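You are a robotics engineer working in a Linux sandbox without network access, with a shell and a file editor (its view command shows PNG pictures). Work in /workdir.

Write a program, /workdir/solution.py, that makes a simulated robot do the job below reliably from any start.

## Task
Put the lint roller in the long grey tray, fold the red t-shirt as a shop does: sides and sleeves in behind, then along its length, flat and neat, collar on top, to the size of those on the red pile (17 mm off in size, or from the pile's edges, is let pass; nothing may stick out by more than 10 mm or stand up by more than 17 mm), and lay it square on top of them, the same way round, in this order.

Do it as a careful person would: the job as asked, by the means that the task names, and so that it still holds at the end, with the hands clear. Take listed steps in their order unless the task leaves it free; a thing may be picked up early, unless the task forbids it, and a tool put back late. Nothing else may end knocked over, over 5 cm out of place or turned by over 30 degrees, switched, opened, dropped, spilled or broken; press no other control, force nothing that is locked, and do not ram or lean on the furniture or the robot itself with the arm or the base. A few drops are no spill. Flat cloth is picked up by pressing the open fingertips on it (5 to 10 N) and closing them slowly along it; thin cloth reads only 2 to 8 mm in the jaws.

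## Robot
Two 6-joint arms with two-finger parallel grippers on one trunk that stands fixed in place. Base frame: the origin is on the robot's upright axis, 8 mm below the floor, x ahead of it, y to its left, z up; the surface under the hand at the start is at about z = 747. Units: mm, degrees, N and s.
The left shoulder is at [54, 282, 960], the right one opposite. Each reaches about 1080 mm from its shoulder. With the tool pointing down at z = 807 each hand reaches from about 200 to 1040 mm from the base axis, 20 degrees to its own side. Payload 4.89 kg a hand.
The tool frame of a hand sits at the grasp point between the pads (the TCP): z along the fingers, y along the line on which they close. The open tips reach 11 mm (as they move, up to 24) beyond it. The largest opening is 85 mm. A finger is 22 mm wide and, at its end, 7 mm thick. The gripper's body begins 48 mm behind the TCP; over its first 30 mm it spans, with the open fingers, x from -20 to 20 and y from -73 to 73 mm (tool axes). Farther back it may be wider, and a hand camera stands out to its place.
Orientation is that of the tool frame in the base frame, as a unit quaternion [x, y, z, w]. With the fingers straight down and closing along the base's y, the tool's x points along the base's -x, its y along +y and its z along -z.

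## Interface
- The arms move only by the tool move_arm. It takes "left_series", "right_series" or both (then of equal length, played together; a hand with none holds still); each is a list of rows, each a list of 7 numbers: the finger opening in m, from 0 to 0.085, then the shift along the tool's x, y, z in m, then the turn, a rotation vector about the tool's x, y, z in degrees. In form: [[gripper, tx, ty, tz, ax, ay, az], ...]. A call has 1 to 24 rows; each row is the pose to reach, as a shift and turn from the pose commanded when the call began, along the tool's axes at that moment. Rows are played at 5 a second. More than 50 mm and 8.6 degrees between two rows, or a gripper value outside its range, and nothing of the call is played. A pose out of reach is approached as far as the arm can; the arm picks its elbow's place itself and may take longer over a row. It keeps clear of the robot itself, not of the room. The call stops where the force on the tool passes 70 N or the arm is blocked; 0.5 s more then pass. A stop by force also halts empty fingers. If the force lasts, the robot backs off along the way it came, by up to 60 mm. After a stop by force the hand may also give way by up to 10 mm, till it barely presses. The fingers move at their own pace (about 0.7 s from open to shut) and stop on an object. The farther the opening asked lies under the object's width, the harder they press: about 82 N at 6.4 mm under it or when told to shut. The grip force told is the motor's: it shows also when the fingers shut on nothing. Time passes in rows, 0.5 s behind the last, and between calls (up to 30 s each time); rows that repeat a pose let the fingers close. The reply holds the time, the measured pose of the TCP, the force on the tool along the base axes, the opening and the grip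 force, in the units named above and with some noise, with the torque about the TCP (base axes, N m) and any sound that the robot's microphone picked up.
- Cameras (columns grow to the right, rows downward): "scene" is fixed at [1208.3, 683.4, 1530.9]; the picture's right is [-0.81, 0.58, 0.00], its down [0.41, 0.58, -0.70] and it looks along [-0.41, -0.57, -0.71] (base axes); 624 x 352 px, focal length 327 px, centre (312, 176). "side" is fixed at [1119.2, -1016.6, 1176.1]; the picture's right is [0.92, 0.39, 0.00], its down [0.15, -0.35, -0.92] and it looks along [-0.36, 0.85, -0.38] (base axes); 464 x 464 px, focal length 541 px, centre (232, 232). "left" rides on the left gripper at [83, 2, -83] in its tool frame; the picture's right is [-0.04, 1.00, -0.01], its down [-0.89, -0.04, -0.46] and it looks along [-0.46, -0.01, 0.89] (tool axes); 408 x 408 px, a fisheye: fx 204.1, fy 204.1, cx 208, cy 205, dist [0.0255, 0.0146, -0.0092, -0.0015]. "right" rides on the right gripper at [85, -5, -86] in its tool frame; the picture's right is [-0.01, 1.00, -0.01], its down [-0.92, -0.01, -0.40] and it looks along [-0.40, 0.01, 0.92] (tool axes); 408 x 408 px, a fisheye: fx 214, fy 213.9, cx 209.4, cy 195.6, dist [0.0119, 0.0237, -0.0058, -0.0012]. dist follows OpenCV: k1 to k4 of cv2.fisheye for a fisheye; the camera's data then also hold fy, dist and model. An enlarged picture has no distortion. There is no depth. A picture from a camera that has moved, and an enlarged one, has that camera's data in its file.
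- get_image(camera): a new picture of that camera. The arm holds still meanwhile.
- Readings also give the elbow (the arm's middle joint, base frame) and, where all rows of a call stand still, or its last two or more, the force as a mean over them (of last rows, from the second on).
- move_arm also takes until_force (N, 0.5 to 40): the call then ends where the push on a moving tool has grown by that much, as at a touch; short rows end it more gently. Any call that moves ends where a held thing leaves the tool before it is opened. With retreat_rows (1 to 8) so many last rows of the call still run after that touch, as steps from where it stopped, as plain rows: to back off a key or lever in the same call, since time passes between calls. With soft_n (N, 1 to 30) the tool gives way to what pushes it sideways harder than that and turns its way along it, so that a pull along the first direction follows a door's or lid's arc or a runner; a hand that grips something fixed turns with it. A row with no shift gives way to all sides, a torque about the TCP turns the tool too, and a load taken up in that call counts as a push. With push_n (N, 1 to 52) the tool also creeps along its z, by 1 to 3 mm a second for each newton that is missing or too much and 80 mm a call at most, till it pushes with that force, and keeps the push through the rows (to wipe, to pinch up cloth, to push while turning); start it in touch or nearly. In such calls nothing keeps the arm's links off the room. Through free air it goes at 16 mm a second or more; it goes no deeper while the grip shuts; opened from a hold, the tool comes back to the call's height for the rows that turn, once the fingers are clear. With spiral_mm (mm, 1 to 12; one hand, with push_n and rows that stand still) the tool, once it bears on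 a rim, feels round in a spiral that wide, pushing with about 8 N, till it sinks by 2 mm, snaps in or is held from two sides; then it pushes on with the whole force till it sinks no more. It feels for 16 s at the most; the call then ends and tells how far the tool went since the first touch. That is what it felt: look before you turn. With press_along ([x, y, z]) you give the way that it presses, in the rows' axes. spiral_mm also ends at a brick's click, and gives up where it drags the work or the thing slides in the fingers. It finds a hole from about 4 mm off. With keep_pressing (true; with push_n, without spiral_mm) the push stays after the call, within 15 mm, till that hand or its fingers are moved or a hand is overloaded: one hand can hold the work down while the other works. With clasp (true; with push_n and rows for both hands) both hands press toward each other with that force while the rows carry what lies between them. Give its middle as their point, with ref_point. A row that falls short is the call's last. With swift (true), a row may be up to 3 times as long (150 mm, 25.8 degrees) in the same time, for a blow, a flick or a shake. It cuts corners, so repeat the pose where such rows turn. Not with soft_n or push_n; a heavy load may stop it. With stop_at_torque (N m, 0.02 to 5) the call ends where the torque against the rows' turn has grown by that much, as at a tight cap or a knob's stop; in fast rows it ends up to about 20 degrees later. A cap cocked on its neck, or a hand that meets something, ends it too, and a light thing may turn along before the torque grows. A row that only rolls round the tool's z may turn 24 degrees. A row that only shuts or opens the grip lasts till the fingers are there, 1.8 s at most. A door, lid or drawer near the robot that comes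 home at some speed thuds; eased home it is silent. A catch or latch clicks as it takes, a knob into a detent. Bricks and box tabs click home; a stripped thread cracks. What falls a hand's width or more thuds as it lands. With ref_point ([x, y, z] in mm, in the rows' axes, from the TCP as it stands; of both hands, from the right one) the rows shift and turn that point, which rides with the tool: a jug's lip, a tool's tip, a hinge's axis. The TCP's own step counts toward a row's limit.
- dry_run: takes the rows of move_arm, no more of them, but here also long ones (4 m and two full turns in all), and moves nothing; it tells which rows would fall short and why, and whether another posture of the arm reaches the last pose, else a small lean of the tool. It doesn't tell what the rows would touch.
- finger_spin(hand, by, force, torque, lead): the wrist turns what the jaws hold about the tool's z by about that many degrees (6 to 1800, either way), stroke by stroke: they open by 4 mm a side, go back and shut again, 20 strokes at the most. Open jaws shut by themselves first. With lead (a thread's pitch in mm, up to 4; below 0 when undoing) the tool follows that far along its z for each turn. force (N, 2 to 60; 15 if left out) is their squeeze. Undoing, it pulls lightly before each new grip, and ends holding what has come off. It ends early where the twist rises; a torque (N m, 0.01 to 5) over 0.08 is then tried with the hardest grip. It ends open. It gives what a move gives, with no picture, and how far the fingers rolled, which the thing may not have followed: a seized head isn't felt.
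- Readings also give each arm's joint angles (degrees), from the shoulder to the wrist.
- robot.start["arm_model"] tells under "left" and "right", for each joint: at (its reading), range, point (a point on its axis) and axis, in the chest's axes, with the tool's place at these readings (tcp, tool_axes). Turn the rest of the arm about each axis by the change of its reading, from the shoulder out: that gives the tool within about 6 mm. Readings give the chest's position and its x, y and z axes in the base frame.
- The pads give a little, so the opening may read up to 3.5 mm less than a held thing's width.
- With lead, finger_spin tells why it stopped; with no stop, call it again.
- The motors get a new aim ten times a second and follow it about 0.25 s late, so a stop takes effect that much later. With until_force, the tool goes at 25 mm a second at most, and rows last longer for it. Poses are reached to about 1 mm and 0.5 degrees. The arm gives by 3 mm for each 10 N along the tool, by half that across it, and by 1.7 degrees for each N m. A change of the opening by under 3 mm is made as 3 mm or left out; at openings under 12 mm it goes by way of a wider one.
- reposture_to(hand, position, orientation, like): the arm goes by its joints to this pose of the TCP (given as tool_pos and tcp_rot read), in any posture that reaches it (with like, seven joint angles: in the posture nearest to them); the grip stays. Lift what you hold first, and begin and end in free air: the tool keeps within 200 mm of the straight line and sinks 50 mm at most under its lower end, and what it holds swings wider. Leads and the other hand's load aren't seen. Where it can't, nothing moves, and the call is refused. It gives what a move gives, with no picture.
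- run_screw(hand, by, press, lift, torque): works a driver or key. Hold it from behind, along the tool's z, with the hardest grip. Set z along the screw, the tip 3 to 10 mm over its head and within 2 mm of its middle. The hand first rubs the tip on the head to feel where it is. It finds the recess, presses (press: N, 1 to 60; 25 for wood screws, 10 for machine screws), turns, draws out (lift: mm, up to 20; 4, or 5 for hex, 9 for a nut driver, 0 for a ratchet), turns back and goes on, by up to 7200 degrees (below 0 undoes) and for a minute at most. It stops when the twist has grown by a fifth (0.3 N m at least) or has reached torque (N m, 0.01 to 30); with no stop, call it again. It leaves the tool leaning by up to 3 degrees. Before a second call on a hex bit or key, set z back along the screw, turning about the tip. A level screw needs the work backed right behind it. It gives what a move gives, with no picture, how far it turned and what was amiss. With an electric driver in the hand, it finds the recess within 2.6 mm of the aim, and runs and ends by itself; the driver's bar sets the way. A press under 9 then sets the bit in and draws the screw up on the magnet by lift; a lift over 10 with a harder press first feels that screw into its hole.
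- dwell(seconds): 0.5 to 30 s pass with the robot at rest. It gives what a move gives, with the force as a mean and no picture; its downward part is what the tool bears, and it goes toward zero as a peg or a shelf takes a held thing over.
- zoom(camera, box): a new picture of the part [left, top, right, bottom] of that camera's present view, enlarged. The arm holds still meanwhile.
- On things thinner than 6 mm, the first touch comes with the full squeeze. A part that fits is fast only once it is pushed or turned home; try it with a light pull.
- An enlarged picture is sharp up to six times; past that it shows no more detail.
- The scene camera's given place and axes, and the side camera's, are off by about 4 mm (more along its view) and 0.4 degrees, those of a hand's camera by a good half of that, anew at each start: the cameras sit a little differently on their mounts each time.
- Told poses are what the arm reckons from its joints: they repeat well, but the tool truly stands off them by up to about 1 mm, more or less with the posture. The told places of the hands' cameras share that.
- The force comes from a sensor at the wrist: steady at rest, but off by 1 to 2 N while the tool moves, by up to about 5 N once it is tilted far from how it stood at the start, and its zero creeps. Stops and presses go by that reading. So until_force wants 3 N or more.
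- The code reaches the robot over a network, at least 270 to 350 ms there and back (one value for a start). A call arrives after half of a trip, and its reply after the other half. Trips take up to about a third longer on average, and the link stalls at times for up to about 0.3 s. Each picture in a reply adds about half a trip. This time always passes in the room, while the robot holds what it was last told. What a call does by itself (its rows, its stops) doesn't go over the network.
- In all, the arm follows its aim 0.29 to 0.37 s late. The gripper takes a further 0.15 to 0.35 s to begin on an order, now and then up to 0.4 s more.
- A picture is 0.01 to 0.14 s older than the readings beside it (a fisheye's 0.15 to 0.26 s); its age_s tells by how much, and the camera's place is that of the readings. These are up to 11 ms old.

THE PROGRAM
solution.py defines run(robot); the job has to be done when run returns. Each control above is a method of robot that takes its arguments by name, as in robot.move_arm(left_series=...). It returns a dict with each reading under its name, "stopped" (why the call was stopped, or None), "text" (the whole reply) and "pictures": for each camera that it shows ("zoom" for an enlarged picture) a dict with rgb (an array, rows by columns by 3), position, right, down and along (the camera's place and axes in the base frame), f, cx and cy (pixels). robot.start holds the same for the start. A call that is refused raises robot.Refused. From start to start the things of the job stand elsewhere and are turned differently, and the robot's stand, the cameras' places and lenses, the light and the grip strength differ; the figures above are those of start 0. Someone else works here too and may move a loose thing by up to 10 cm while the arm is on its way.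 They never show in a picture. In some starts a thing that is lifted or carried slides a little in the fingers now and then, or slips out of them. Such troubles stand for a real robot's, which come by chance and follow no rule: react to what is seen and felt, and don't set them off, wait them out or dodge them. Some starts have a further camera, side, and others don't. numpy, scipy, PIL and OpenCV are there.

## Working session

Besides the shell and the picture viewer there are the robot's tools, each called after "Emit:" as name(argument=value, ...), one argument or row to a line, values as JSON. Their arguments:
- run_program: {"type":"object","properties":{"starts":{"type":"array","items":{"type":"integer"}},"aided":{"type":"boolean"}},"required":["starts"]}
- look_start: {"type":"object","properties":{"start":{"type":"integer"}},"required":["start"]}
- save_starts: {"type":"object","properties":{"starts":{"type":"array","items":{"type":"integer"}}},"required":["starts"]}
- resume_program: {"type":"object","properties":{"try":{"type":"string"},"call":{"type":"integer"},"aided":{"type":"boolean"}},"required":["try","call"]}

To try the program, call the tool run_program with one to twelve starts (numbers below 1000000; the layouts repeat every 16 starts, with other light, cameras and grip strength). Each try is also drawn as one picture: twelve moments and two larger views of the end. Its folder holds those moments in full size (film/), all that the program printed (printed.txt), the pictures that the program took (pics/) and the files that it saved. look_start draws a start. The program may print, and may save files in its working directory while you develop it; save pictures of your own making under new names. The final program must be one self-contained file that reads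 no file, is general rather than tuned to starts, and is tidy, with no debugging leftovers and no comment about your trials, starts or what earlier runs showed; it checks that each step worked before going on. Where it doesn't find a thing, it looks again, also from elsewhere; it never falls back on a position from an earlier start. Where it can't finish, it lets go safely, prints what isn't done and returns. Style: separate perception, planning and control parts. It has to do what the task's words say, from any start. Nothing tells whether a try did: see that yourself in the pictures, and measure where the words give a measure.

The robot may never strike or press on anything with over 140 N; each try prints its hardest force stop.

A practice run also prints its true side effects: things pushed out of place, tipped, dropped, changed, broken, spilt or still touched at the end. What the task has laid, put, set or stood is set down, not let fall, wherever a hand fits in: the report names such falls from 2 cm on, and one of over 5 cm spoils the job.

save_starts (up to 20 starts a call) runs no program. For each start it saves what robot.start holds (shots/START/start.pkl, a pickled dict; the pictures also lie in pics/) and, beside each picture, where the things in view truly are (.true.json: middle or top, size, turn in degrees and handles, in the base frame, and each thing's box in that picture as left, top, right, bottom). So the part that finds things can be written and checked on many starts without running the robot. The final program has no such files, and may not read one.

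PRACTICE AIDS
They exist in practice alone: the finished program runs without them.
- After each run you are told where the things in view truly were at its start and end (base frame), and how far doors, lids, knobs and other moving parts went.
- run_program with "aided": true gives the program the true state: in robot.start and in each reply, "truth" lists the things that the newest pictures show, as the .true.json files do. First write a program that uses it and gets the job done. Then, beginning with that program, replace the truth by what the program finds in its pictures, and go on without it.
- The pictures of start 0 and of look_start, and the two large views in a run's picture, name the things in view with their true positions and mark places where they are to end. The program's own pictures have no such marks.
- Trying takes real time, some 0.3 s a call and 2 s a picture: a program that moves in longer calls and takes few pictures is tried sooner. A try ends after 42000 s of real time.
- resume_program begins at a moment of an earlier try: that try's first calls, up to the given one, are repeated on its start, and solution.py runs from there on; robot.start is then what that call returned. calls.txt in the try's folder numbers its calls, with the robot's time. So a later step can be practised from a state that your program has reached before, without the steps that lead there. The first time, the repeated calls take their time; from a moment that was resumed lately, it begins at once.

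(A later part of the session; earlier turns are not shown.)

```bash
cd /workdir && ls dev runs | head -150 && wc -l dev/core.py && diff dev/core_026.py dev/core.py
```

```text
dev:
__pycache__
a.png
arms.pkl
b.png
core.py
core_011.py
core_013.py
core_016.py
core_017.py
core_019.py
core_020.py
core_022.py
core_023.py
core_026.py
d.py
e.py
ends.txt
exp_008.py
exp_016.py
exp_017.py
exp_019.py
exp_021.py
exp_022.py
exp_023.py
exp_024.py
exp_025.py
exp_027.py
exp_z.py
fl.py
lib.py
m.py
mont.py
s.sh
scenes0.png
scenes1.png
skew.py
st.py
sw.py
t1.py
t294.py
t339.py
t_again.py
t_arms.py
t_cams.py
t_carry.py
t_edge.py
t_flap.py
t_perc.py
t_plans.py
t_reach.py
t_reach2.py
t_room.py
t_shirt.py
t_side.py
t_strip.py
t_tray.py
t_tray2.py
t_tray3.py
truths.py
u.py
wrap.py

runs:
002_start0
002_start3
003_start0
004_start18
004_start2
004_start34
004_start50
005_start114
005_start130
005_start146
005_start162
005_start178
005_start18
005_start2
005_start34
005_start50
005_start66
005_start82
005_start98
006_start18
007_start66
008_start114
008_start130
008_start146
008_start162
008_start178
008_start18
008_start2
008_start34
008_start50
008_start66
008_start82
008_start98
009_start192
009_start195
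009_start197
009_start198
009_start200
009_start201
009_start202
009_start203
009_start204
009_start207
010_start208
010_start209
010_start212
010_start213
011_start224
011_start225
011_start227
011_start228
011_start229
011_start230
011_start232
011_start233
011_start234
011_start235
011_start236
011_start239
012_start228
012_start230
012_start232
012_start233
012_start235
012_start236
012_start241
012_start242
013_start240
013_start242
013_start244
013_start245
013_start246
013_start247
013_start248
013_start249
013_start251
013_start252
013_start253
013_start254
014_start240
014_start242
014_start244
014_start245
014_start246
014_start247
014_start248
1148 dev/core.py
176,178c176,179
<     def shows(self, points):
<         cells = np.array(self.frame.local(points)) / self.step + np.array(self.seen.shape)[:, None] / 2
<         return ndimage.map_coordinates(self.inner, cells, order=0).all()
---
>     def covers(self, mask, points):
>         """For each point, whether it lies on the mask."""
>         cells = np.array(self.frame.local(points)) / self.step + np.array(mask.shape)[:, None] / 2
>         return ndimage.map_coordinates(mask, cells, order=0)
329a331,335
>     def likeness(fit):
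>         """Much of the cut lies on the outline, and no cloth lies outside it."""
>         places = np.transpose(fit[0].local(outline[::8]))
>         return np.mean(fit[1] < 10) - 2 * np.mean([cv2.pointPolygonTest(polygon, at, True) < -15 for at in places])
> 
334,340c340,354
<     cut = np.vstack([cut_outline(side) for side in (1, -1)])
<     fits = [fit_cut(cut, outline, Frame(*view.xy[blob].mean(0), view.frame.z, yaw).moved(-CUT_MIDDLE))
<             for yaw in range(-180, 180, 20)]
<     hem, misses = max(fits, key=lambda fit: np.mean(fit[1] < 5))
<     middle = hem.moved(CUT_MIDDLE)
<     in_view = view.shows(middle.at(*(1.03 * (cut - (CUT_MIDDLE, 0))).T))
<     return Shirt(middle, outline, in_view and np.mean(misses < 10) > 0.4)
---
>     cut = np.vstack([cut_outline(side)[::side] for side in (1, -1)])
>     polygon, centre = cut.astype(np.float32), view.xy[blob].mean(0)
>     best = max((fit_cut(cut, outline, Frame(*centre, view.frame.z, yaw).moved(-CUT_MIDDLE), (40, 25, 18, 14))
>                 for yaw in range(-180, 180, 15)), key=likeness)
>     middle = best[0].moved(CUT_MIDDLE)
>     in_view = view.covers(view.inner, middle.at(*(1.02 * (cut - (CUT_MIDDLE, 0))).T)).all()
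>     return Shirt(middle, outline, in_view and likeness(best) > 0.35)
> 
> 
> def find_flap_edge(camera, strip, side):
>     """How far across the strip's place the lower flap's edge lies while the shirt still hangs, or None."""
>     view = TopView(camera, strip.moved(120), 60, 75)
>     edges = np.where(view.red, side * strip.local(view.xy)[1], -75).max(1)
>     low, edge, high = np.percentile(edges, [20, 50, 80])
>     return edge if high - low < 15 and abs(edge) < 70 else None
388,389c402,403
< ABREAST_LEAN, FLAP_HOLD, FLAP_TWISTS = 15, 146, (4, 9)
< STRIP_SHAPES = (0.387, 0.417)   # width over length of the strip, from stiff cloth to limp cloth
---
> ABREAST_LEAN, FLAP_HOLD, FLAP_TWISTS = 15, 146, (5, 13)
> STRIP_SHAPES = (0.387, 0.420)   # width over length of the strip, from stiff cloth to limp cloth
```

```bash
cd /workdir && sed -n 1,560p dev/core.py
```

```text
"""Puts the lint roller in the tray, shop-folds the red t-shirt and lays it on the red pile.

Lengths are in mm, angles in degrees and forces in N, all in the robot's base frame.
"""
import contextlib
import itertools
from typing import NamedTuple

import cv2
import numpy as np
from scipy import ndimage
from scipy.spatial import cKDTree
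from scipy.spatial.distance import cdist
from scipy.spatial.transform import Rotation, Slerp

SIDE = {'left': 1, 'right': -1}
OTHER = {'left': 'right', 'right': 'left'}
UP = np.array([0.0, 0.0, 1.0])


class Trouble(Exception):
    """A step did not work."""


class Slipped(Trouble):
    """What a hand held has left it."""


class FellShort(Trouble):
    """An arm could not follow its way."""


def wrap(angle):
    return (angle + 180) % 360 - 180


def heading(vector):
    return np.degrees(np.arctan2(vector[1], vector[0]))


class Frame(NamedTuple):
    """A place on a level surface: u runs along its yaw, v to the left of that."""
    x: float
    y: float
    z: float
    yaw: float = 0.0

    @property
    def u(self):
        return np.array([np.cos(np.radians(self.yaw)), np.sin(np.radians(self.yaw)), 0.0])

    @property
    def v(self):
        return np.cross(UP, self.u)

    def at(self, u=0.0, v=0.0, height=0.0):
        return np.array(self[:3]) + np.multiply.outer(u, self.u) + np.multiply.outer(v, self.v) + height * UP

    def local(self, points):
        offsets = np.asarray(points)[..., :2] - self[:2]
        return offsets @ self.u[:2], offsets @ self.v[:2]

    def moved(self, u=0.0, v=0.0, turn=0.0):
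        return Frame(*self.at(u, v), wrap(self.yaw + turn))

    def distance(self, other):
        return np.hypot(self.x - other[0], self.y - other[1])


# ----------------------------------------------------------------------------------------------
# Perception
# ----------------------------------------------------------------------------------------------

class Box(NamedTuple):
    """A thing's footprint about its middle; `whole` tells that all of it was seen."""
    frame: Frame
    length: float
    width: float
    whole: bool = True


class Folded(NamedTuple):
    """Folded cloth about its middle, u toward the collar, with its widths from end to end."""
    frame: Frame
    length: float
    widths: np.ndarray
    sticks_out: float
    whole: bool

    @property
    def width(self):
        return np.median(self.widths)


class Shirt(NamedTuple):
    """The open shirt about its middle, and the points of its outline."""
    frame: Frame
    outline: np.ndarray
    whole: bool


def at_level(thing, z):
    return thing._replace(frame=thing.frame._replace(z=z))


# Left half of the shirt's cut, as (u, v) from the middle of the hem round to the middle of the neck.
CUT = np.array([(0, 0), (0, 166), (263, 167), (250, 205), (339, 262), (402, 160), (437, 70), (450, 54),
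                (441, 38), (436, 0)], float)
CUT_MIDDLE = 233
HANDLE_SHARE = 0.54     # of the lint roller's length


def project(camera, points):
    """Pixels at which a camera sees points; far outside the picture where it cannot see them."""
    rays = np.asarray(points, float) - camera['position']
    x, y, z = rays @ camera['right'], rays @ camera['down'], rays @ camera['along']
    if camera.get('model') == 'fisheye':
        radius = np.hypot(x, y) + 1e-9
        angle = np.arctan2(radius, z)
        bent = angle * np.polyval([*camera['dist'][::-1], 1], angle ** 2)
        scale = np.where(angle * camera['f'] < 0.53 * len(camera['rgb']), bent / radius, 1e3)
    else:
        scale = np.where(z > 1, 1 / np.maximum(z, 1), 1e3)
    return np.stack([camera['cx'] + camera['f'] * x * scale,
                     camera['cy'] + camera.get('fy', camera['f']) * y * scale], -1)


class TopView:
    """A picture redrawn on a level plane, with the table's colour taken as white."""

    def __init__(self, camera, frame, half_length, half_width, step=1.0):
        self.frame, self.step = frame, step
        u, v = np.meshgrid(np.arange(-half_length, half_length, step),
                           np.arange(-half_width, half_width, step), indexing='ij')
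        places = frame.at(u, v)
        self.xy = places[..., :2]
        pixels = project(camera, places).astype(np.float32) - 0.5
        self.seen = ((pixels >= 0) & (pixels <= np.array(camera['rgb'].shape[1::-1]) - 1)).all(-1)
        self.inner = ndimage.binary_erosion(self.seen, iterations=2)
        rgb = cv2.remap(camera['rgb'].astype(np.float32), pixels, None, cv2.INTER_LINEAR,
                        borderMode=cv2.BORDER_REPLICATE)
        rgb = cv2.GaussianBlur(rgb, (0, 0), 1.0)
        colours = rgb[self.seen] if self.seen.any() else rgb[0]
        paleness = colours.min(-1)
        white = np.median(colours[paleness >= np.percentile(paleness, 65)], 0)
        self.r, self.g, self.b = np.moveaxis(rgb / np.maximum(white, 1), -1, 0)
        self.light = (self.r + self.g + self.b) / 3
        self.redness = (self.r - self.g) / (self.r + self.g + 0.06)
        self.blueness = (self.b - self.r) / (self.b + self.r + 0.06)

    @property
    def red(self):
        return self.seen & (self.redness > 0.24) & (self.r - self.g > 1.6 * (self.g - self.b))

    @property
    def blue(self):
        return self.seen & (self.blueness > 0.2) & (self.b > 0.3)

    @property
    def shade(self):
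        """The logarithm of the brightness, where the picture shows no colour."""
        return np.where(self.seen & (abs(self.blueness) < 0.2), np.log(self.r + 0.05), np.nan)

    def blobs(self, mask, least_area, mend=0.0, trim=0.0):
        """The mask's patches, filled in, each with whether it lies wholly in view."""
        mask = mask.astype(np.uint8)
        for operation, size in ((cv2.MORPH_OPEN, trim), (cv2.MORPH_CLOSE, mend)):
            size = round(size / self.step) | 1
            mask = cv2.morphologyEx(mask, operation, cv2.getStructuringElement(cv2.MORPH_ELLIPSE, (size, size)))
        labels, _ = ndimage.label(ndimage.binary_fill_holes(mask))
        areas = np.bincount(labels.ravel())[1:] * self.step ** 2
        for label in np.flatnonzero(areas >= least_area) + 1:
            blob = labels == label
            yield blob, self.inner[blob].all()

    def covers(self, mask, points):
        """For each point, whether it lies on the mask."""
        cells = np.array(self.frame.local(points)) / self.step + np.array(mask.shape)[:, None] / 2
        return ndimage.map_coordinates(mask, cells, order=0)

    def within(self, frame, half_length, half_width):
        u, v = frame.local(self.xy)
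        return self.seen & (abs(u) < half_length) & (abs(v) < half_width)


def table_height(first, second, around):
    """The height at which two cameras agree on where the flat red cloth lies."""
    def mismatch(z):
        views = [TopView(camera, around._replace(z=z), 300, 330, 3.0) for camera in (first, second)]
        both = np.logical_and(*[view.seen & (view.r > 0.25) for view in views])
        return np.mean((views[0].red ^ views[1].red)[both])

    coarse = min(around.z + np.arange(-36, 37, 6.0), key=mismatch)
    return min(coarse + np.arange(-4, 4.1), key=mismatch) - 1


def roll_likeness(view, frame):
    """How much the stretch about `frame` looks like a pale roll, shaded on both sides."""
    near = view.within(frame, 28, 30)
    if near.sum() * view.step ** 2 < 2500:
        return 0.0
    v = frame.local(view.xy[near])[1]
    profile = ndimage.median(view.g[near], ((v + 30) // 5).astype(int), np.arange(12))
    pale = min(profile[4:8]) > 0.55
    return pale * np.sqrt(np.ptp(profile[:6]) * np.ptp(profile[6:]))


def find_roller(view):
    """The lint roller by its blue handle; u points from the handle to the roll."""
    best, best_score = None, 0.0
    for blob, whole in view.blobs(view.blue, 900, mend=5, trim=7):
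        points = view.xy[blob]
        axis = np.linalg.svd(points - points.mean(0), full_matrices=False)[2][0]
        handle = Frame(*points.mean(0), view.frame.z, heading(axis))
        u = handle.local(points)[0]
        length = np.ptp(u)
        width = len(points) * view.step ** 2 / length
        if not (50 < length < 155 and 14 < width < 45):
            continue
        for turn in (0, 180):
            middle = handle.moved((u.min() + u.max()) / 2, 0, turn).moved((length / HANDLE_SHARE - length) / 2)
            score = roll_likeness(view, middle.moved(56)) + 0.01
            if score > best_score:
                best = Box(middle, length / HANDLE_SHARE, width, whole and length > 85 and score > 0.05)
                best_score = score
    return best


def roller_lies_at(camera, roller):
    """Whether the middle of the handle, or the end that meets the roll, is still where it was."""
    again = find_roller(TopView(camera, roller.frame, 200, 200))
    return again is not None and any(
        roller.frame.moved(share * roller.length).distance(again.frame.at(share * again.length)) < 18
        for share in (HANDLE_SHARE / 2 - 0.5, HANDLE_SHARE - 0.5))


def brightening(shade, axis, step):
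    """How surely each pixel lies on a sharp edge that gets paler (1) or darker (-1) along an axis."""
    span = max(1, round(3 / step))
    change = np.nan_to_num(np.roll(shade, -span, axis) - np.roll(shade, span, axis))
    return np.sign(change) * change ** 2 / (change ** 2 + 0.1 ** 2)


def facing_edges(shade, axis, step, distances, run):
    """For each pixel, the strength and distance of the best two straight edges about a dark middle there."""
    edges = ndimage.uniform_filter1d(brightening(shade, axis, step), round(run / step), 1 - axis)
    halves = np.arange(*np.round(np.array(distances) / 2 / step).astype(int))
    pairs = np.array([np.minimum(np.roll(edges, -half, axis), -np.roll(edges, half, axis)) for half in halves])
    return pairs.max(0).clip(0), 2 * step * halves[pairs.argmax(0)]


def find_tray(view):
    """The tray as a long grey rectangle with sharp edges; u points to the robot's right."""
    def best_at(turn, thinning):
        layers = np.dstack([view.shade, view.xy])[::thinning, ::thinning].astype(np.float32)
        size, step = int(np.hypot(*layers.shape[:2])), view.step * thinning
        middle = np.array(layers.shape[1::-1]) / 2
        matrix = cv2.getRotationMatrix2D(tuple(middle), turn, 1)
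        matrix[:, 2] += size / 2 - middle
        layers = cv2.warpAffine(layers, matrix, (size, size), borderValue=(np.nan,) * 3)
        ends, lengths = facing_edges(layers[..., 0], 0, step, (220, 310), 70)
        sides, widths = facing_edges(layers[..., 0], 1, step, (80, 120), 220)
        scores = ends * sides
        at = np.unravel_index(scores.argmax(), scores.shape)
        frame = Frame(*layers[at][1:].tolist(), view.frame.z, (view.frame.yaw - turn) % 180 - 180)
        return scores[at], turn, Box(frame, lengths[at], widths[at], scores[at] > 0.35)

    rough = max(best_at(turn, round(4 / view.step)) for turn in range(0, 180, 3))[1]
    score, _, tray = max(best_at(rough + turn, 1) for turn in range(-2, 3))
    return tray if score > 0.2 else None


def tray_lies_at(camera, tray):
    """Whether the end of the tray that lies behind the hand is still where it was."""
    view = TopView(camera, tray.frame.moved(-tray.length / 2), 80, 80)
    u, v = view.frame.local(view.xy)
    along, across = (brightening(view.shade, axis, view.step) for axis in (0, 1))
    end = -along[abs(u[:, 0]) < 14][:, abs(abs(v[0]) - tray.width / 2 + 13) < 6].mean(1).min()
    sides = [(side * across[abs(u[:, 0] - 35) < 22][:, abs(v[0] - side * tray.width / 2) < 11]).mean(0).max()
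             for side in (1, -1)]
    return min(end, *sides) > 0.25


def find_folded(view, lengths, near):
    """The folded red cloth nearest to `near` whose length lies between `lengths`."""
    found = []
    for blob, whole in view.blobs(view.red, 18000, mend=9, trim=3):
        points = view.xy[blob]
        frame = Frame(*points.mean(0), view.frame.z, (cv2.minAreaRect(points.astype(np.float32))[2] + 45) % 90 - 45)
        for _ in range(3):
            u, v = frame.local(points)
            first, last = np.percentile(u, [0.6, 99.95])
            stations = np.arange(first + 15, last - 40, 8.0)
            edges = np.array([(v[abs(u - at) < 3].min(), v[abs(u - at) < 3].max()) for at in stations])
            if len(stations) < 8:
                break
            slope, offset = np.polyfit(stations, edges.mean(1), 1)
            middle = (first + last) / 2
            frame = frame.moved(middle, offset + slope * middle, np.degrees(np.arctan(slope)))
        else:
            widths = np.ptp(edges, axis=1) + view.step
            sticks_out = abs(frame.local(points)[1]).max() - np.median(widths) / 2
            if lengths[0] < last - first < lengths[1] and 130 < np.median(widths) < 270:
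                found.append(Folded(frame, last - first + 3, widths, sticks_out, whole))
    return min(found, key=lambda cloth: cloth.frame.distance(near), default=None)


def cut_outline(side):
    """Points along one half of the shirt's cut."""
    run = np.r_[0, np.cumsum(np.linalg.norm(np.diff(CUT, axis=0), axis=1))]
    steps = np.arange(0, run[-1], 4.0)
    return np.stack([np.interp(steps, run, CUT[:, 0]), side * np.interp(steps, run, CUT[:, 1])], 1)


def fit_cut(cut, outline, frame, slacks=(30, 15, 8, 4)):
    """Lays points of the cut on an outline; gives the hem's frame and by how much each point misses."""
    tree = cKDTree(outline)
    for slack in np.repeat(slacks, 8):
        misses, nearest = tree.query(frame.at(*cut.T)[:, :2])
        weights = 1 / (1 + (misses / slack) ** 2) ** 2
        source, target = cut @ [1, 1j], outline[nearest] @ [1, 1j]
        source_mean, target_mean = np.average(source, weights=weights), np.average(target, weights=weights)
        turn = np.angle(np.sum(weights * np.conj(source - source_mean) * (target - target_mean)))
        origin = target_mean - np.exp(1j * turn) * source_mean
        frame = Frame(origin.real, origin.imag, frame.z, np.degrees(turn))
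    return frame, tree.query(frame.at(*cut.T)[:, :2])[0]


def find_shirt(view):
    """The open shirt, as the largest red patch with the shirt's cut fitted to it."""
    def likeness(fit):
        """Much of the cut lies on the outline, and no cloth lies outside it."""
        places = np.transpose(fit[0].local(outline[::8]))
        return np.mean(fit[1] < 10) - 2 * np.mean([cv2.pointPolygonTest(polygon, at, True) < -15 for at in places])

    blob = max((blob for blob, _ in view.blobs(view.red, 85000, mend=5)), key=np.sum, default=None)
    if blob is None:
        return None
    outline = view.xy[blob & ~ndimage.binary_erosion(blob) & view.inner]
    cut = np.vstack([cut_outline(side)[::side] for side in (1, -1)])
    polygon, centre = cut.astype(np.float32), view.xy[blob].mean(0)
    best = max((fit_cut(cut, outline, Frame(*centre, view.frame.z, yaw).moved(-CUT_MIDDLE), (40, 25, 18, 14))
                for yaw in range(-180, 180, 15)), key=likeness)
    middle = best[0].moved(CUT_MIDDLE)
    in_view = view.covers(view.inner, middle.at(*(1.02 * (cut - (CUT_MIDDLE, 0))).T)).all()
    return Shirt(middle, outline, in_view and likeness(best) > 0.35)


def find_flap_edge(camera, strip, side):
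    """How far across the strip's place the lower flap's edge lies while the shirt still hangs, or None."""
    view = TopView(camera, strip.moved(120), 60, 75)
    edges = np.where(view.red, side * strip.local(view.xy)[1], -75).max(1)
    low, edge, high = np.percentile(edges, [20, 50, 80])
    return edge if high - low < 15 and abs(edge) < 70 else None


# ----------------------------------------------------------------------------------------------
# Planning
# ----------------------------------------------------------------------------------------------

class Pose(NamedTuple):
    """Where a hand's TCP is, how the tool is turned and how far its fingers are open."""
    tcp: np.ndarray
    rot: Rotation
    grip: float

    def shifted(self, by, grip=None):
        return Pose(self.tcp + by, self.rot, self.grip if grip is None else grip)


ARM_BASE = {hand: np.array([60.0, 420.0 * side, 960.0]) for hand, side in SIDE.items()}
UPPER_ARM, FOREARM, FULL_STRETCH = 425, 392, 806
WRIST_BEHIND, WRIST_ASIDE, WRIST_LINK = 242, 134, 100
OPEN = 85.0
CAMERA_OFFSET = 82      # the hand's camera sits this far beside and behind the TCP
ROLL_BALANCE = 0.14     # the roller balances this share of its length from its middle, on the roll
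CARRY_HEIGHT = 47       # of the roller's underside
PILE_CLEARANCE = 305    # between the middles of the pile and of the folding place
SPARE_ROOM = 20         # a way near the body counts as free if a dry run passes this much nearer still
HOUSING = (187, 52)     # length and radius of the joint at the end of the forearm
ARM_CLEARANCES = {'elbow': 150, 'forearm': 110, 'wrist': 250}   # from the other arm's wrist, between the axes

# Side folds. For the hem and the shoulder: the pinch on the shirt as (u, v), then the way of the
# fingertips as (across the finished strip, height, tilt), out to lay the lower flap and back to
# lay the body on it with the other flap turned under.
HEM_SWEEP = (
    (25, 92),
    ((202, 372, 0), (142, 345, 0), (42, 286, 0), (-58, 222, 0), (-109, 185, 0)),
    ((-84, 160, 0), (-50, 135, 3), (-10, 100, 10), (20, 64, 20), (49, 47, 25), (69, 29, 28), (80, 10, 30)))
SHOULDER_SWEEP = (
    (411, 85),
    ((197, 373, 0), (137, 347, 0), (38, 290, 0), (-60, 225, 0), (-110, 185, 0)),
    ((-96, 158, 0), (-72, 137, 3), (-21, 112, 8), (22, 80, 15), (50, 55, 22), (67, 31, 26), (77, 10, 28)))
SWEEP_OFF = ((89, 22, 28), (102, 60, 15), (102, 110, 0))
NEAR_LEANS, FAR_LEANS = (0, 6, 12, 18), (26, 30, 34, 38, 42)    # of the two hands, toward the collar
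STRIP_TURNS = (-11, -7, 0, 7, 11)   # against the open shirt
UPTURNED_HEM = 30       # the hem's pinch moves up by this much where the hem lies turned over

# Side by side, the hands lean apart and hold the strip FLAP_HOLD less than its width from its middle line.
# There they also catch the inner edges of the side flaps, which would else swing out of the hanging cloth.
# Once they have hold they lean on, and so twist the flaps inward: stiff cloth a little, limp cloth more.
ABREAST_LEAN, FLAP_HOLD, FLAP_TWISTS = 15, 146, (5, 13)
STRIP_SHAPES = (0.387, 0.420)   # width over length of the strip, from stiff cloth to limp cloth

# Length fold: the pinch as a share of the strip's length from the hem (stiff cloth, limp cloth), its slant
# against the drift of the lower half toward the side folded last, and its opening. Then the way of the
# fingertips as (u from the hem, height, tilt).
WAIST_SHARES, WAIST_SLANT, WAIST_OPENING = (0.469, 0.481), {1: -1.2, -1: 0.4}, 75
FOLD_UP = ((236, 45, 0), (302, 124, 8), (360, 183, 15), (388, 189, 15))
FOLD_DOWN = ((340, 166, 15), (280, 155, 15), (210, 138, 15), (150, 95, 20), (120, 45, 32), (107, 17, 40))

# Carrying the folded shirt by its fold: the bite as (into the fold, tilt, opening), then the way of the
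# fingertips as (u, height, tilt), up from the middle of the shirt and down to the middle of the pile.
FOLD_BITE = (32, 42, 55)
CARRY_UP = ((-75, 50, 42), (-42, 108, 45), (10, 168, 50), (40, 210, 55))
CARRY_DOWN = ((106, 225, 60), (103, 188, 60), (80, 168, 60), (38, 155, 58), (0, 133, 54), (-47, 88, 48),
              (-77, 42, 43), (-87, 15, 40))
CARRY_OFF = ((-102, 33, 36), (-119, 56, 30), (-119, 110, 25))

# Where the open fingertips pat the shirt flat on the pile, as (u, v), and down to what height.
PATS = ((40, 47), (40, -47), (-25, -47), (-25, 47), (-88, 47), (-88, -47))
PAT_HEIGHT = 12

SIZE_TOLERANCE, STICK_OUT_TOLERANCE = 17, 10


def tip_reach(grip):
    """How far the fingertips stand beyond the TCP at an opening."""
    return np.sqrt(57.15 ** 2 - (grip / 2 - 6) ** 2) - 33.15


def pointing_down(yaw):
    """Fingers down and closing across the heading `yaw`, the camera behind them."""
    return Rotation.from_euler('z', yaw, degrees=True) * Rotation.from_quat([0, 1, 0, 0])


def leaned(rot, toward, angle):
    """The tool with its fingers swung toward a level direction."""
    return Rotation.from_rotvec(np.cross(toward, UP) * angle, degrees=True) * rot


def tips_at(point, rot, grip=0.0):
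    """The pose that has the shut fingertips at a point."""
    return Pose(point - rot.apply([0, 0, tip_reach(0)]), rot, grip)


def tip_depth(rot, grip):
    """How far the lowest corner of the fingertips lies under the TCP."""
    x, y, z = rot.as_matrix()[2]
    return abs(x) * 10 + abs(y) * (grip / 2 + 6) - z * tip_reach(grip)


def resting_at(point, rot, grip):
    """The pose that has the open fingers about a point, their lowest corner at its height."""
    return Pose(np.array([*tips_at(point, rot).tcp[:2], point[2] + tip_depth(rot, grip)]), rot, grip)


def hand_for(place):
    return 'left' if place.y > 0 else 'right'


def wrist_of(pose):
    return pose.tcp - pose.rot.apply([0, 0, WRIST_BEHIND])


def forearm_end(hand, pose):
    """The inner end of the joint between forearm and wrist; its axis runs along v."""
    wrist = wrist_of(pose) - ARM_BASE[hand]
    aside = np.degrees(np.arcsin(min(1, WRIST_ASIDE / np.hypot(*wrist[:2]))))
    plane = Frame(0, 0, 0, heading(wrist) + SIDE[hand] * aside)
    link = np.cross(pose.rot.apply([0, 0, 1]), plane.v)
    return Frame(*wrist_of(pose) - WRIST_LINK * link / np.linalg.norm(link), plane.yaw)


def reaches(hand, pose):
    end = forearm_end(hand, pose)
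    return np.hypot(end.local(ARM_BASE[hand])[0], end.z - ARM_BASE[hand][2]) < FULL_STRETCH


def headroom(hand, pose, pile):
    """How far the joint at the end of the forearm stays from the pile, whose frame lies on its top."""
    length, radius = HOUSING
    end = forearm_end(hand, pose)
    u, v = pile.frame.local(end.at(0, SIDE[hand] * np.linspace(0, length, 8)))
    over = abs(v) < pile.width / 2 + 25
    gaps = np.hypot(np.clip(abs(u[over]) - pile.length / 2, 0, None), max(0, end.z - pile.frame.z))
    return gaps.min(initial=np.inf) - radius


def elbow_room(near, near_pose, far_pose):
    """How much room one wrist has to spare from the other arm, which reaches past it."""
    far = OTHER[near]
    end = forearm_end(far, far_pose).moved(0, SIDE[far] * WRIST_ASIDE)
    span = end.at() - ARM_BASE[far]
    stretch = np.linalg.norm(span)
    rise = np.arccos(min(1, (UPPER_ARM ** 2 + stretch ** 2 - FOREARM ** 2) / (2 * UPPER_ARM * stretch)))
    elbow = ARM_BASE[far] + Rotation.from_rotvec(-rise * end.v).apply(span) * UPPER_ARM / stretch
    parts = {'elbow': np.linspace(elbow, elbow - SIDE[far] * WRIST_ASIDE * end.v, 8),
             'forearm': np.linspace(elbow, end.at(), 16),
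             'wrist': [wrist_of(far_pose)]}
    wrist = np.linspace(forearm_end(near, near_pose).at(), wrist_of(near_pose), 5)
    return min(cdist(wrist, points).min() - ARM_CLEARANCES[part] for part, points in parts.items())


def leaning_to_reach(hand, point, rot, toward, most=40):
    """Shut fingertips at a point, leaning toward a direction as little as the arm's length allows."""
    for angle in range(0, most + 1, 2):
        pose = tips_at(point, leaned(rot, toward, angle))
        if reaches(hand, pose):
            return pose
    raise Trouble(f'the {hand} hand cannot reach {np.round(point)}')


def within_reach(hand, pose):
    """A pose, drawn toward the arm's base as far as it must be to be reached."""
    homeward = Frame(0, 0, 0, heading(ARM_BASE[hand] - pose.tcp)).u
    while not reaches(hand, pose):
        pose = pose.shifted(5 * homeward)
    return pose


def viewpoint(hand, frame, height):
    """The hand with its camera at a height over a place, or as near to there as it reaches."""
    return within_reach(hand, Pose(frame.at(CAMERA_OFFSET, 0, height - CAMERA_OFFSET), pointing_down(frame.yaw), OPEN))


def parked(hand, table):
    return Pose(np.array([470.0, 540.0 * SIDE[hand], table + 290]), pointing_down(0), OPEN)


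def roll_pose(hand, hold, height, grip=0.0):
    """The fingers on both sides of a roll that lies along `hold`, leaning across it if they must."""
    point = hold.at(height=height)
    outward = hold.v * np.copysign(1, (point - ARM_BASE[hand]) @ hold.v)
    return leaning_to_reach(hand, point, pointing_down(hold.yaw), outward, 20)._replace(grip=grip)


def can_take(hand, hold, height=70):
    try:
        return bool(roll_pose(hand, hold, height))
    except Trouble:
        return False


def lies_in(roller, tray):
    u, v = tray.frame.local([roller.frame.at(end * roller.length / 2) for end in (-1, 1)])
    return abs(u).max() < tray.length / 2 and abs(v).max() < tray.width / 2 - 12


def relay_place(shirt, hand, ahead):
    """Where `hand` lays the roller for the other one: on the bare table beside the shirt's body."""
    place = shirt.frame.moved(120 - CUT_MIDDLE + ahead, 225 * SIDE[hand])
    while not can_take(OTHER[hand], place.moved(15, 15 * SIDE[hand])):
        place = place._replace(y=place.y - 5 * SIDE[hand])
    return place


def pinch_points(shirt):
    """The side of the shirt that lies flat, and the two places to pinch on its fold line with their u."""
    hem = shirt.frame.moved(-CUT_MIDDLE)
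```

```bash
cd /workdir && sed -n 556,1150p dev/core.py | head -330
```

```text
def pinch_points(shirt):
    """The side of the shirt that lies flat, and the two places to pinch on its fold line with their u."""
    hem = shirt.frame.moved(-CUT_MIDDLE)
    fits = {side: fit_cut(cut_outline(side), shirt.outline, hem, (15, 8, 4)) for side in (1, -1)}
    disorder = {side: np.mean(np.clip(misses - 3, 0, 10)) for side, (_, misses) in fits.items()}
    side = 1 if disorder[1] < disorder[-1] + 0.1 else -1
    hem, cut = fits[side][0], cut_outline(side)
    corner = fit_cut(cut[(cut[:, 0] < 200) & (abs(cut[:, 1]) > 105)], shirt.outline, hem, (10, 4))[0]
    sleeve = fit_cut(cut[cut[:, 0] > 160], shirt.outline, hem, (6, 4))[0]
    hem_upturned = cKDTree(shirt.outline).query(corner.at(0, 60 * side)[:2])[0] > 9
    (hem_u, hem_v), (shoulder_u, shoulder_v) = HEM_SWEEP[0], SHOULDER_SWEEP[0]
    return side, [(Frame(*part.at(u, side * v), hem.yaw), u) for part, u, v in
                  ((corner, hem_u + UPTURNED_HEM * hem_upturned, hem_v), (sleeve, shoulder_u, shoulder_v))]


def sweep(hand, pinch, u, ways, strip, side, lean):
    """One hand's pinch, lift, way out, way back and way off the cloth for the side folds."""
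    def pose(frame, along, across, height, tilt):
        rot = leaned(leaned(pointing_down(frame.yaw), frame.u, lean), -side * frame.v, tilt)
        return leaning_to_reach(hand, frame.at(along, side * across, height), rot, -SIDE[hand] * frame.v,
                                20 if height > 120 else 0)

    start = resting_at(pinch.at(), pose(pinch, 0, 0, 55, 0).rot, 30)
    lift = [pose(pinch, 0, -5, 40, 0), pose(pinch, 0, -20, 150, 0), pose(strip, u, 75, 310, 0)]
    out, back, off = ([pose(strip, u, *step) for step in way] for way in (*ways, SWEEP_OFF))
    return start, lift + out[:1], out[1:], back, off


def strip_places(hem, pile):
    """Frames for the strip's hem clear of the pile; first those in front of the robot, turned like the pile."""
    def awkwardness(place):
        return abs(place.at(200)[1] - 20) + 4 * abs(place.yaw - pile.frame.yaw) + 0.3 * (place.yaw - hem.yaw) ** 2

    places = [hem.moved(0, shift, turn) for shift in range(-120, 181, 20) for turn in STRIP_TURNS]
    clear = [place for place in places if abs(place.at(200)[1] - pile.frame.y) > PILE_CLEARANCE]
    return sorted(clear, key=awkwardness)[:30]


def side_fold_plans(side, pinches, pile):
    """Frames for the strip, each with the hands' sweeps; first those in which the hands lean the least."""
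    hem = pinches[0][0].moved(-pinches[0][1], -side * HEM_SWEEP[0][1])
    for far_lean, near_lean, strip, far in itertools.product(FAR_LEANS, NEAR_LEANS, strip_places(hem, pile), SIDE):
        near = OTHER[far]
        try:
            plans = {far: sweep(far, *pinches[1], SHOULDER_SWEEP[1:], strip, side, far_lean),
                     near: sweep(near, *pinches[0], HEM_SWEEP[1:], strip, side, near_lean)}
        except Trouble:
            continue
        ways = whole_ways(plans)
        if (all(elbow_room(near, *poses) > 0 for poses in zip(ways[near], ways[far]))
                and all(headroom(hand, pose, pile) > 10 for hand, way in ways.items() for pose in way)):
            yield strip, plans


def abreast(hand, frame, lean, tilt):
    """The tool closing along a frame, its camera outward and its fingers swung inward and ahead."""
    side = SIDE[hand]
    return leaned(leaned(pointing_down(frame.yaw - 90 * side), -side * frame.v, lean), frame.u, tilt)


def by_limpness(strip, values):
    """A setting between its values for stiff and for limp cloth, which comes out of the side folds wider."""
    return np.interp(strip.width / strip.length, STRIP_SHAPES, values)


def flap_hold(strip):
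    """How far from the strip's middle line the hands hold it, and by how much they twist the flaps."""
    return np.clip(strip.width - FLAP_HOLD, 34, 58), by_limpness(strip, FLAP_TWISTS)


def ways_abreast(frame, spread, leans, steps, most_tilt=80):
    """Both hands' ways side by side, and by how much they had to tilt on and then stay back to reach."""
    ways, shortfall = {hand: [] for hand in SIDE}, 0
    for u, height, tilt in steps:
        for more in range(0, 200, 2):
            back = max(0, tilt + more - most_tilt)
            poses = {hand: tips_at(frame.at(u - back, side * spread, height),
                                   abreast(hand, frame, leans[hand], tilt + more - back))
                     for hand, side in SIDE.items()}
            if all(reaches(*reach) for reach in poses.items()):
                break
        shortfall = max(shortfall, more)
        for hand, pose in poses.items():
            ways[hand].append(pose)
    return ways, shortfall


def plan_length_fold(strip, last_side):
    """The hands' pinches at the strip's waist, and their ways up and down."""
    lower_half = by_limpness(strip, WAIST_SHARES) * strip.length
    waist = strip.frame.moved(lower_half - strip.length / 2, 0, WAIST_SLANT[last_side])
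    spread, twist = flap_hold(strip)
    leans = dict.fromkeys(SIDE, ABREAST_LEAN + twist)
    pinches = {hand: resting_at(waist.at(0, side * spread, 1), abreast(hand, waist, ABREAST_LEAN, 0), WAIST_OPENING)
               for hand, side in SIDE.items()}
    return pinches, *(ways_abreast(waist.moved(-lower_half), spread, leans, steps)[0] for steps in (FOLD_UP, FOLD_DOWN))


def carry_plans(strip, packet, pile):
    """The hands' bites on the shirt's fold and their ways up, over, down and off, ending ever more upright."""
    depth, bite_tilt, opening = FOLD_BITE
    spread, twist = flap_hold(strip)
    leans, far = dict.fromkeys(SIDE, ABREAST_LEAN + twist), OTHER[hand_for(pile.frame)]
    while leans[far] < 38 and ways_abreast(pile.frame, spread, leans, CARRY_DOWN)[1] > 10:
        leans[far] += 2
    bites = {hand: resting_at(packet.frame.at(depth - packet.length / 2, side * spread, 0.5),
                              abreast(hand, packet.frame, leans[hand] - twist, bite_tilt), opening)
             for hand, side in SIDE.items()}
    top = (CARRY_UP[-1][0], pile.frame.z - packet.frame.z + CARRY_DOWN[0][1], CARRY_DOWN[0][2])
    up = ways_abreast(packet.frame, spread, leans, (*CARRY_UP, top))[0]
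    for less in range(0, 41, 5):
        legs = ([(u, height, tilt - less * np.clip((40 - u) / 120, 0, 1)) for u, height, tilt in steps]
                for steps in (CARRY_DOWN[:1], CARRY_DOWN[1:], CARRY_OFF))
        yield bites, up, *(ways_abreast(pile.frame, spread, leans, steps)[0] for steps in legs)


def plan_pats(pile):
    """Rows that press the open fingertips lightly on the shirt, place by place."""
    presses = [resting_at(pile.frame.at(u, v, PAT_HEIGHT), pointing_down(pile.frame.yaw), 45) for u, v in PATS]
    rows = []
    for press, following in zip(presses, presses[1:] + presses[-1:]):
        rows += [press.shifted(rise * UP) for rise in (42, 18, 0, 0.5, 38)]
        rows.append(press.shifted((following.tcp - press.tcp) / 2 + 44 * UP))
    return rows


def faults_of(stack, pile):
    """What keeps the shirt on the pile from passing."""
    ahead, aside = pile.frame.local(stack.frame.at())
    swing = abs(np.sin(np.radians(stack.frame.yaw - pile.frame.yaw))) * stack.length / 2
    longer, wider = abs(stack.length - pile.length), abs(stack.width - pile.width)
    faults = {'it differs from the others in size': max(longer, wider) > SIZE_TOLERANCE,
              'it does not lie square': max(abs(ahead) + longer / 2, abs(aside) + swing + wider / 2) > SIZE_TOLERANCE,
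              'a part of it sticks out': stack.sticks_out > STICK_OUT_TOLERANCE}
    return [fault for fault, found in faults.items() if found]


def stage(plans, index):
    return {hand: plan[index] for hand, plan in plans.items()}


def whole_ways(plans):
    return {hand: [start, *itertools.chain(*legs)] for hand, (start, *legs) in plans.items()}


# ----------------------------------------------------------------------------------------------
# Control
# ----------------------------------------------------------------------------------------------

class Arms:
    """Moves the hands through poses in the base frame, and keeps their latest readings."""
    ROWS_PER_SECOND, MOST_ROWS, TURN_RATE = 5, 23, 39.0

    def __init__(self, robot):
        self.robot = robot
        self.reading = robot.start
        self.grip = {hand: min(OPEN, self.gap(hand)) for hand in SIDE}

    def pose(self, hand):
        return Pose(np.array(self.reading[f'{hand}_tool_pos'], float),
                    Rotation.from_quat(self.reading[f'{hand}_tcp_rot']), self.grip[hand])

    def gap(self, hand):
        return self.reading[f'{hand}_finger_gap']

    def holds(self, hand):
        return self.grip[hand] == 0 and self.gap(hand) > 0.8

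    def push(self, hand):
        return self.reading[f'{hand}_ft_force'][2]

    def series(self, rows):
        """Each hand's poses as shifts and turns from where it is."""
        series = {}
        for hand, poses in rows.items():
            tcp, rot, _ = self.pose(hand)
            series[f'{hand}_series'] = [[pose.grip / 1000, *(rot.inv().apply(pose.tcp - tcp) / 1000).tolist(),
                                         *(rot.inv() * pose.rot).as_rotvec(degrees=True).tolist()] for pose in poses]
        return series

    def could_follow(self, ways):
        return 'short' not in self.robot.dry_run(**self.series(ways))['text']

    def play(self, rows, **options):
        """Plays each hand's poses as rows; tells whether a touch that was asked for ended them."""
        count = len(next(iter(rows.values())))
        for part in np.array_split(np.arange(count), -(-count // self.MOST_ROWS)):
            poses = {hand: rows[hand][max(0, part[0] - 1):part[-1] + 1] for hand in rows}
            self.reading = self.robot.move_arm(**self.series(poses), **options)
            self.grip.update({hand: poses[hand][-1].grip for hand in poses})
            stopped = self.reading['stopped']
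            if stopped and 'left the tool' in stopped:
                raise Slipped('what the hand held slipped out')
            if stopped and 'until_force' in options:
                return True
            if stopped:
                raise Trouble(f'the arm was stopped: {stopped}')
            if any(np.linalg.norm(self.pose(hand).tcp - poses[hand][-1].tcp) > 15 for hand in poses):
                raise FellShort('a hand fell short of its way')
        return False

    def follow(self, ways, speed=225.0, **options):
        """Moves the hands together, at an even pace, through equally many poses each."""
        ways = {hand: [self.pose(hand), *way] for hand, way in ways.items()}
        legs = np.max([[max(np.linalg.norm(b.tcp - a.tcp) / speed,
                            np.degrees((a.rot.inv() * b.rot).magnitude()) / self.TURN_RATE, 1e-3)
                        for a, b in zip(way, way[1:])] for way in ways.values()], 0)
        times = np.r_[0, np.cumsum(legs)]
        ticks = np.linspace(0, times[-1], int(np.ceil(times[-1] * self.ROWS_PER_SECOND)) + 1)[1:]
        rows = {}
        for hand, way in ways.items():
            tcps = np.stack([np.interp(ticks, times, axis) for axis in np.array([pose.tcp for pose in way]).T], 1)
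            rots = Slerp(times, Rotation.concatenate([pose.rot for pose in way]))(ticks)
            rows[hand] = [Pose(tcps[i], rots[i], way[leg].grip) for i, leg in enumerate(np.searchsorted(times, ticks))]
        return self.play(rows, **options)

    def travel(self, goals, clear):
        """Takes empty hands to their goals, keeping the TCP above the height `clear` on the way."""
        def raised(hand, pose):
            return within_reach(hand, pose.shifted((clear - pose.tcp[2]) * UP)) if pose.tcp[2] < clear else pose

        ways = {}
        for hand, goal in goals.items():
            start, end = raised(hand, self.pose(hand)), raised(hand, goal)
            turns = [(pose.rot * pointing_down(0).inv()).as_rotvec() for pose in (start, end)]
            halfway = Pose((start.tcp + end.tcp) / 2, Rotation.from_rotvec(np.mean(turns, 0)) * pointing_down(0),
                           goal.grip)
            ways[hand] = [start, halfway, end, goal]
        try:
            self.follow(ways)
        except FellShort:
            if len(goals) == 1:
                raise
            for hand in sorted(goals, key=lambda hand: -SIDE[hand] * goals[hand].tcp[1]):
                self.travel({hand: goals[hand]}, clear)

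    def feel_down(self, hand, depth):
        """Lowers a hand till it touches; gives its fingertips' height, or None if it met nothing."""
        touched = self.follow({hand: [self.pose(hand).shifted(-depth * UP)]}, 22, until_force=4)
        tcp, rot, _ = self.pose(hand)
        return tcp[2] - tip_depth(rot, self.gap(hand)) if touched else None

    def set_grip(self, hand, grip):
        self.grip[hand] = grip
        self.reading = self.robot.move_arm(**{f'{hand}_series': [[grip / 1000, 0, 0, 0, 0, 0, 0]] * 2})

    def pinch(self, poses, press):
        """Presses the open fingertips on cloth and shuts them; gives the gaps that remain."""
        self.follow({hand: [pose.shifted(12 * UP)] for hand, pose in poses.items()})
        unloaded = {hand: self.push(hand) for hand in poses}
        poses = {hand: pose.shifted(-press * UP) for hand, pose in poses.items()}
        self.play({hand: [pose.shifted(up * UP) for up in (6.5, 2.5, 0.7, 0)] for hand, pose in poses.items()})
        for _ in range(3):
            missing = {hand: 5 - (self.push(hand) - unloaded[hand]) for hand in poses}
            if all(-5 < force < 2.5 for force in missing.values()):
                break
            poses = {hand: pose.shifted(-0.3 * missing[hand] * UP) for hand, pose in poses.items()}
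            self.play({hand: [pose] for hand, pose in poses.items()})
        self.play({hand: [self.pose(hand).shifted(up * UP, 0) for up in (0.5, 1.0, 1.5)] for hand in poses})
        return {hand: self.gap(hand) for hand in poses}

    def bite(self, poses, ahead):
        """Slides the lower fingers under a fold and shuts the hands; gives the gaps that remain."""
        self.follow({hand: [pose.shifted(12 * UP - 25 * ahead), pose.shifted(-25 * ahead), pose]
                     for hand, pose in poses.items()}, 60)
        self.play({hand: [pose.shifted(step * ahead, 0) for step in (0.5, 1.0, 1.5)] for hand, pose in poses.items()})
        return {hand: self.gap(hand) for hand in poses}

    def let_go(self, hands, opening, retreat=(5, 15, 35, 60)):
        """Opens the fingers a little and draws them back along themselves."""
        self.play({hand: [self.pose(hand).shifted(self.pose(hand).rot.apply([0, 0, -back]), opening)
                          for back in (0.6, 1.2, 1.8, 2.4, *retreat)] for hand in hands})


class Eyes:
    """Finds things with the cameras, moving the hands to where they see them well."""
    WORK = Frame(770, 0, 747)
    STATIONS = ((690, 330), (600, 150), (720, 470), (520, 380))

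    def __init__(self, robot, arms):
        self.robot, self.arms = robot, arms
        self.table = self.WORK.z

    def picture(self, camera):
        return self.robot.get_image(camera=camera)['pictures'][camera]

    def close_view(self, hand, frame, radius):
        """What the hand's camera shows about a place, enlarged where that adds detail."""
        camera = self.picture(hand)
        size = np.array(camera['rgb'].shape[1::-1])
        corners = project(camera, frame.at(radius * np.array([1, 1, -1, -1, 1, -1, 0, 0]),
                                           radius * np.array([1, -1, 1, -1, 0, 0, 1, -1])))
        low, high = np.clip(corners.min(0), 0, size), np.clip(corners.max(0), 0, size)
        if 20 < min(high - low) and max(high - low) < 0.65 * size[0]:
            camera = self.robot.zoom(camera=hand, box=[int(edge) for edge in (*low, *high)])['pictures']['zoom']
        return TopView(camera, frame, radius, radius)

    def move_over(self, places, height):
        """Brings the cameras of some hands over places; a hand without a place stands aside."""
        goals = {hand: viewpoint(hand, Frame(*places[hand][:2], self.table), height) if hand in places
                 else parked(hand, self.table) for hand in SIDE}
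        self.arms.travel(goals, self.table + 150)

    def survey(self, station):
        self.move_over({hand: (station[0], side * station[1]) for hand, side in SIDE.items()}, 440)
        return [self.picture(hand) for hand in SIDE]

    def spot(self, finder, level, cameras):
        """Roughly where a thing is on the whole table, or None."""
        found = [finder(TopView(camera, self.WORK._replace(z=self.table + level), 380, 690, 2.0)) for camera in cameras]
        ranked = [(not thing.whole, thing.frame.distance(camera['position']), thing.frame)
                  for thing, camera in zip(found, cameras) if thing]
        return min(ranked)[2] if ranked else None

    def hints(self, finder, level, last_seen):
        """Places to look for a thing at: where it was last, then where other views show it."""
        yield last_seen
        for station in self.STATIONS:
            yield self.spot(finder, level, self.survey(station))
        yield self.spot(finder, level, [self.picture('scene')])

    def locate(self, name, finder, last_seen, level, radius, height):
        """A thing measured from right above, its outline taken to lie `level` over the table.

        The hands' cameras look ahead, so each further look is taken from farther back.
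        """
        for place in self.hints(finder, level, last_seen):
            for setback in (0.14, 0.26, 0.38) if place else ():
```

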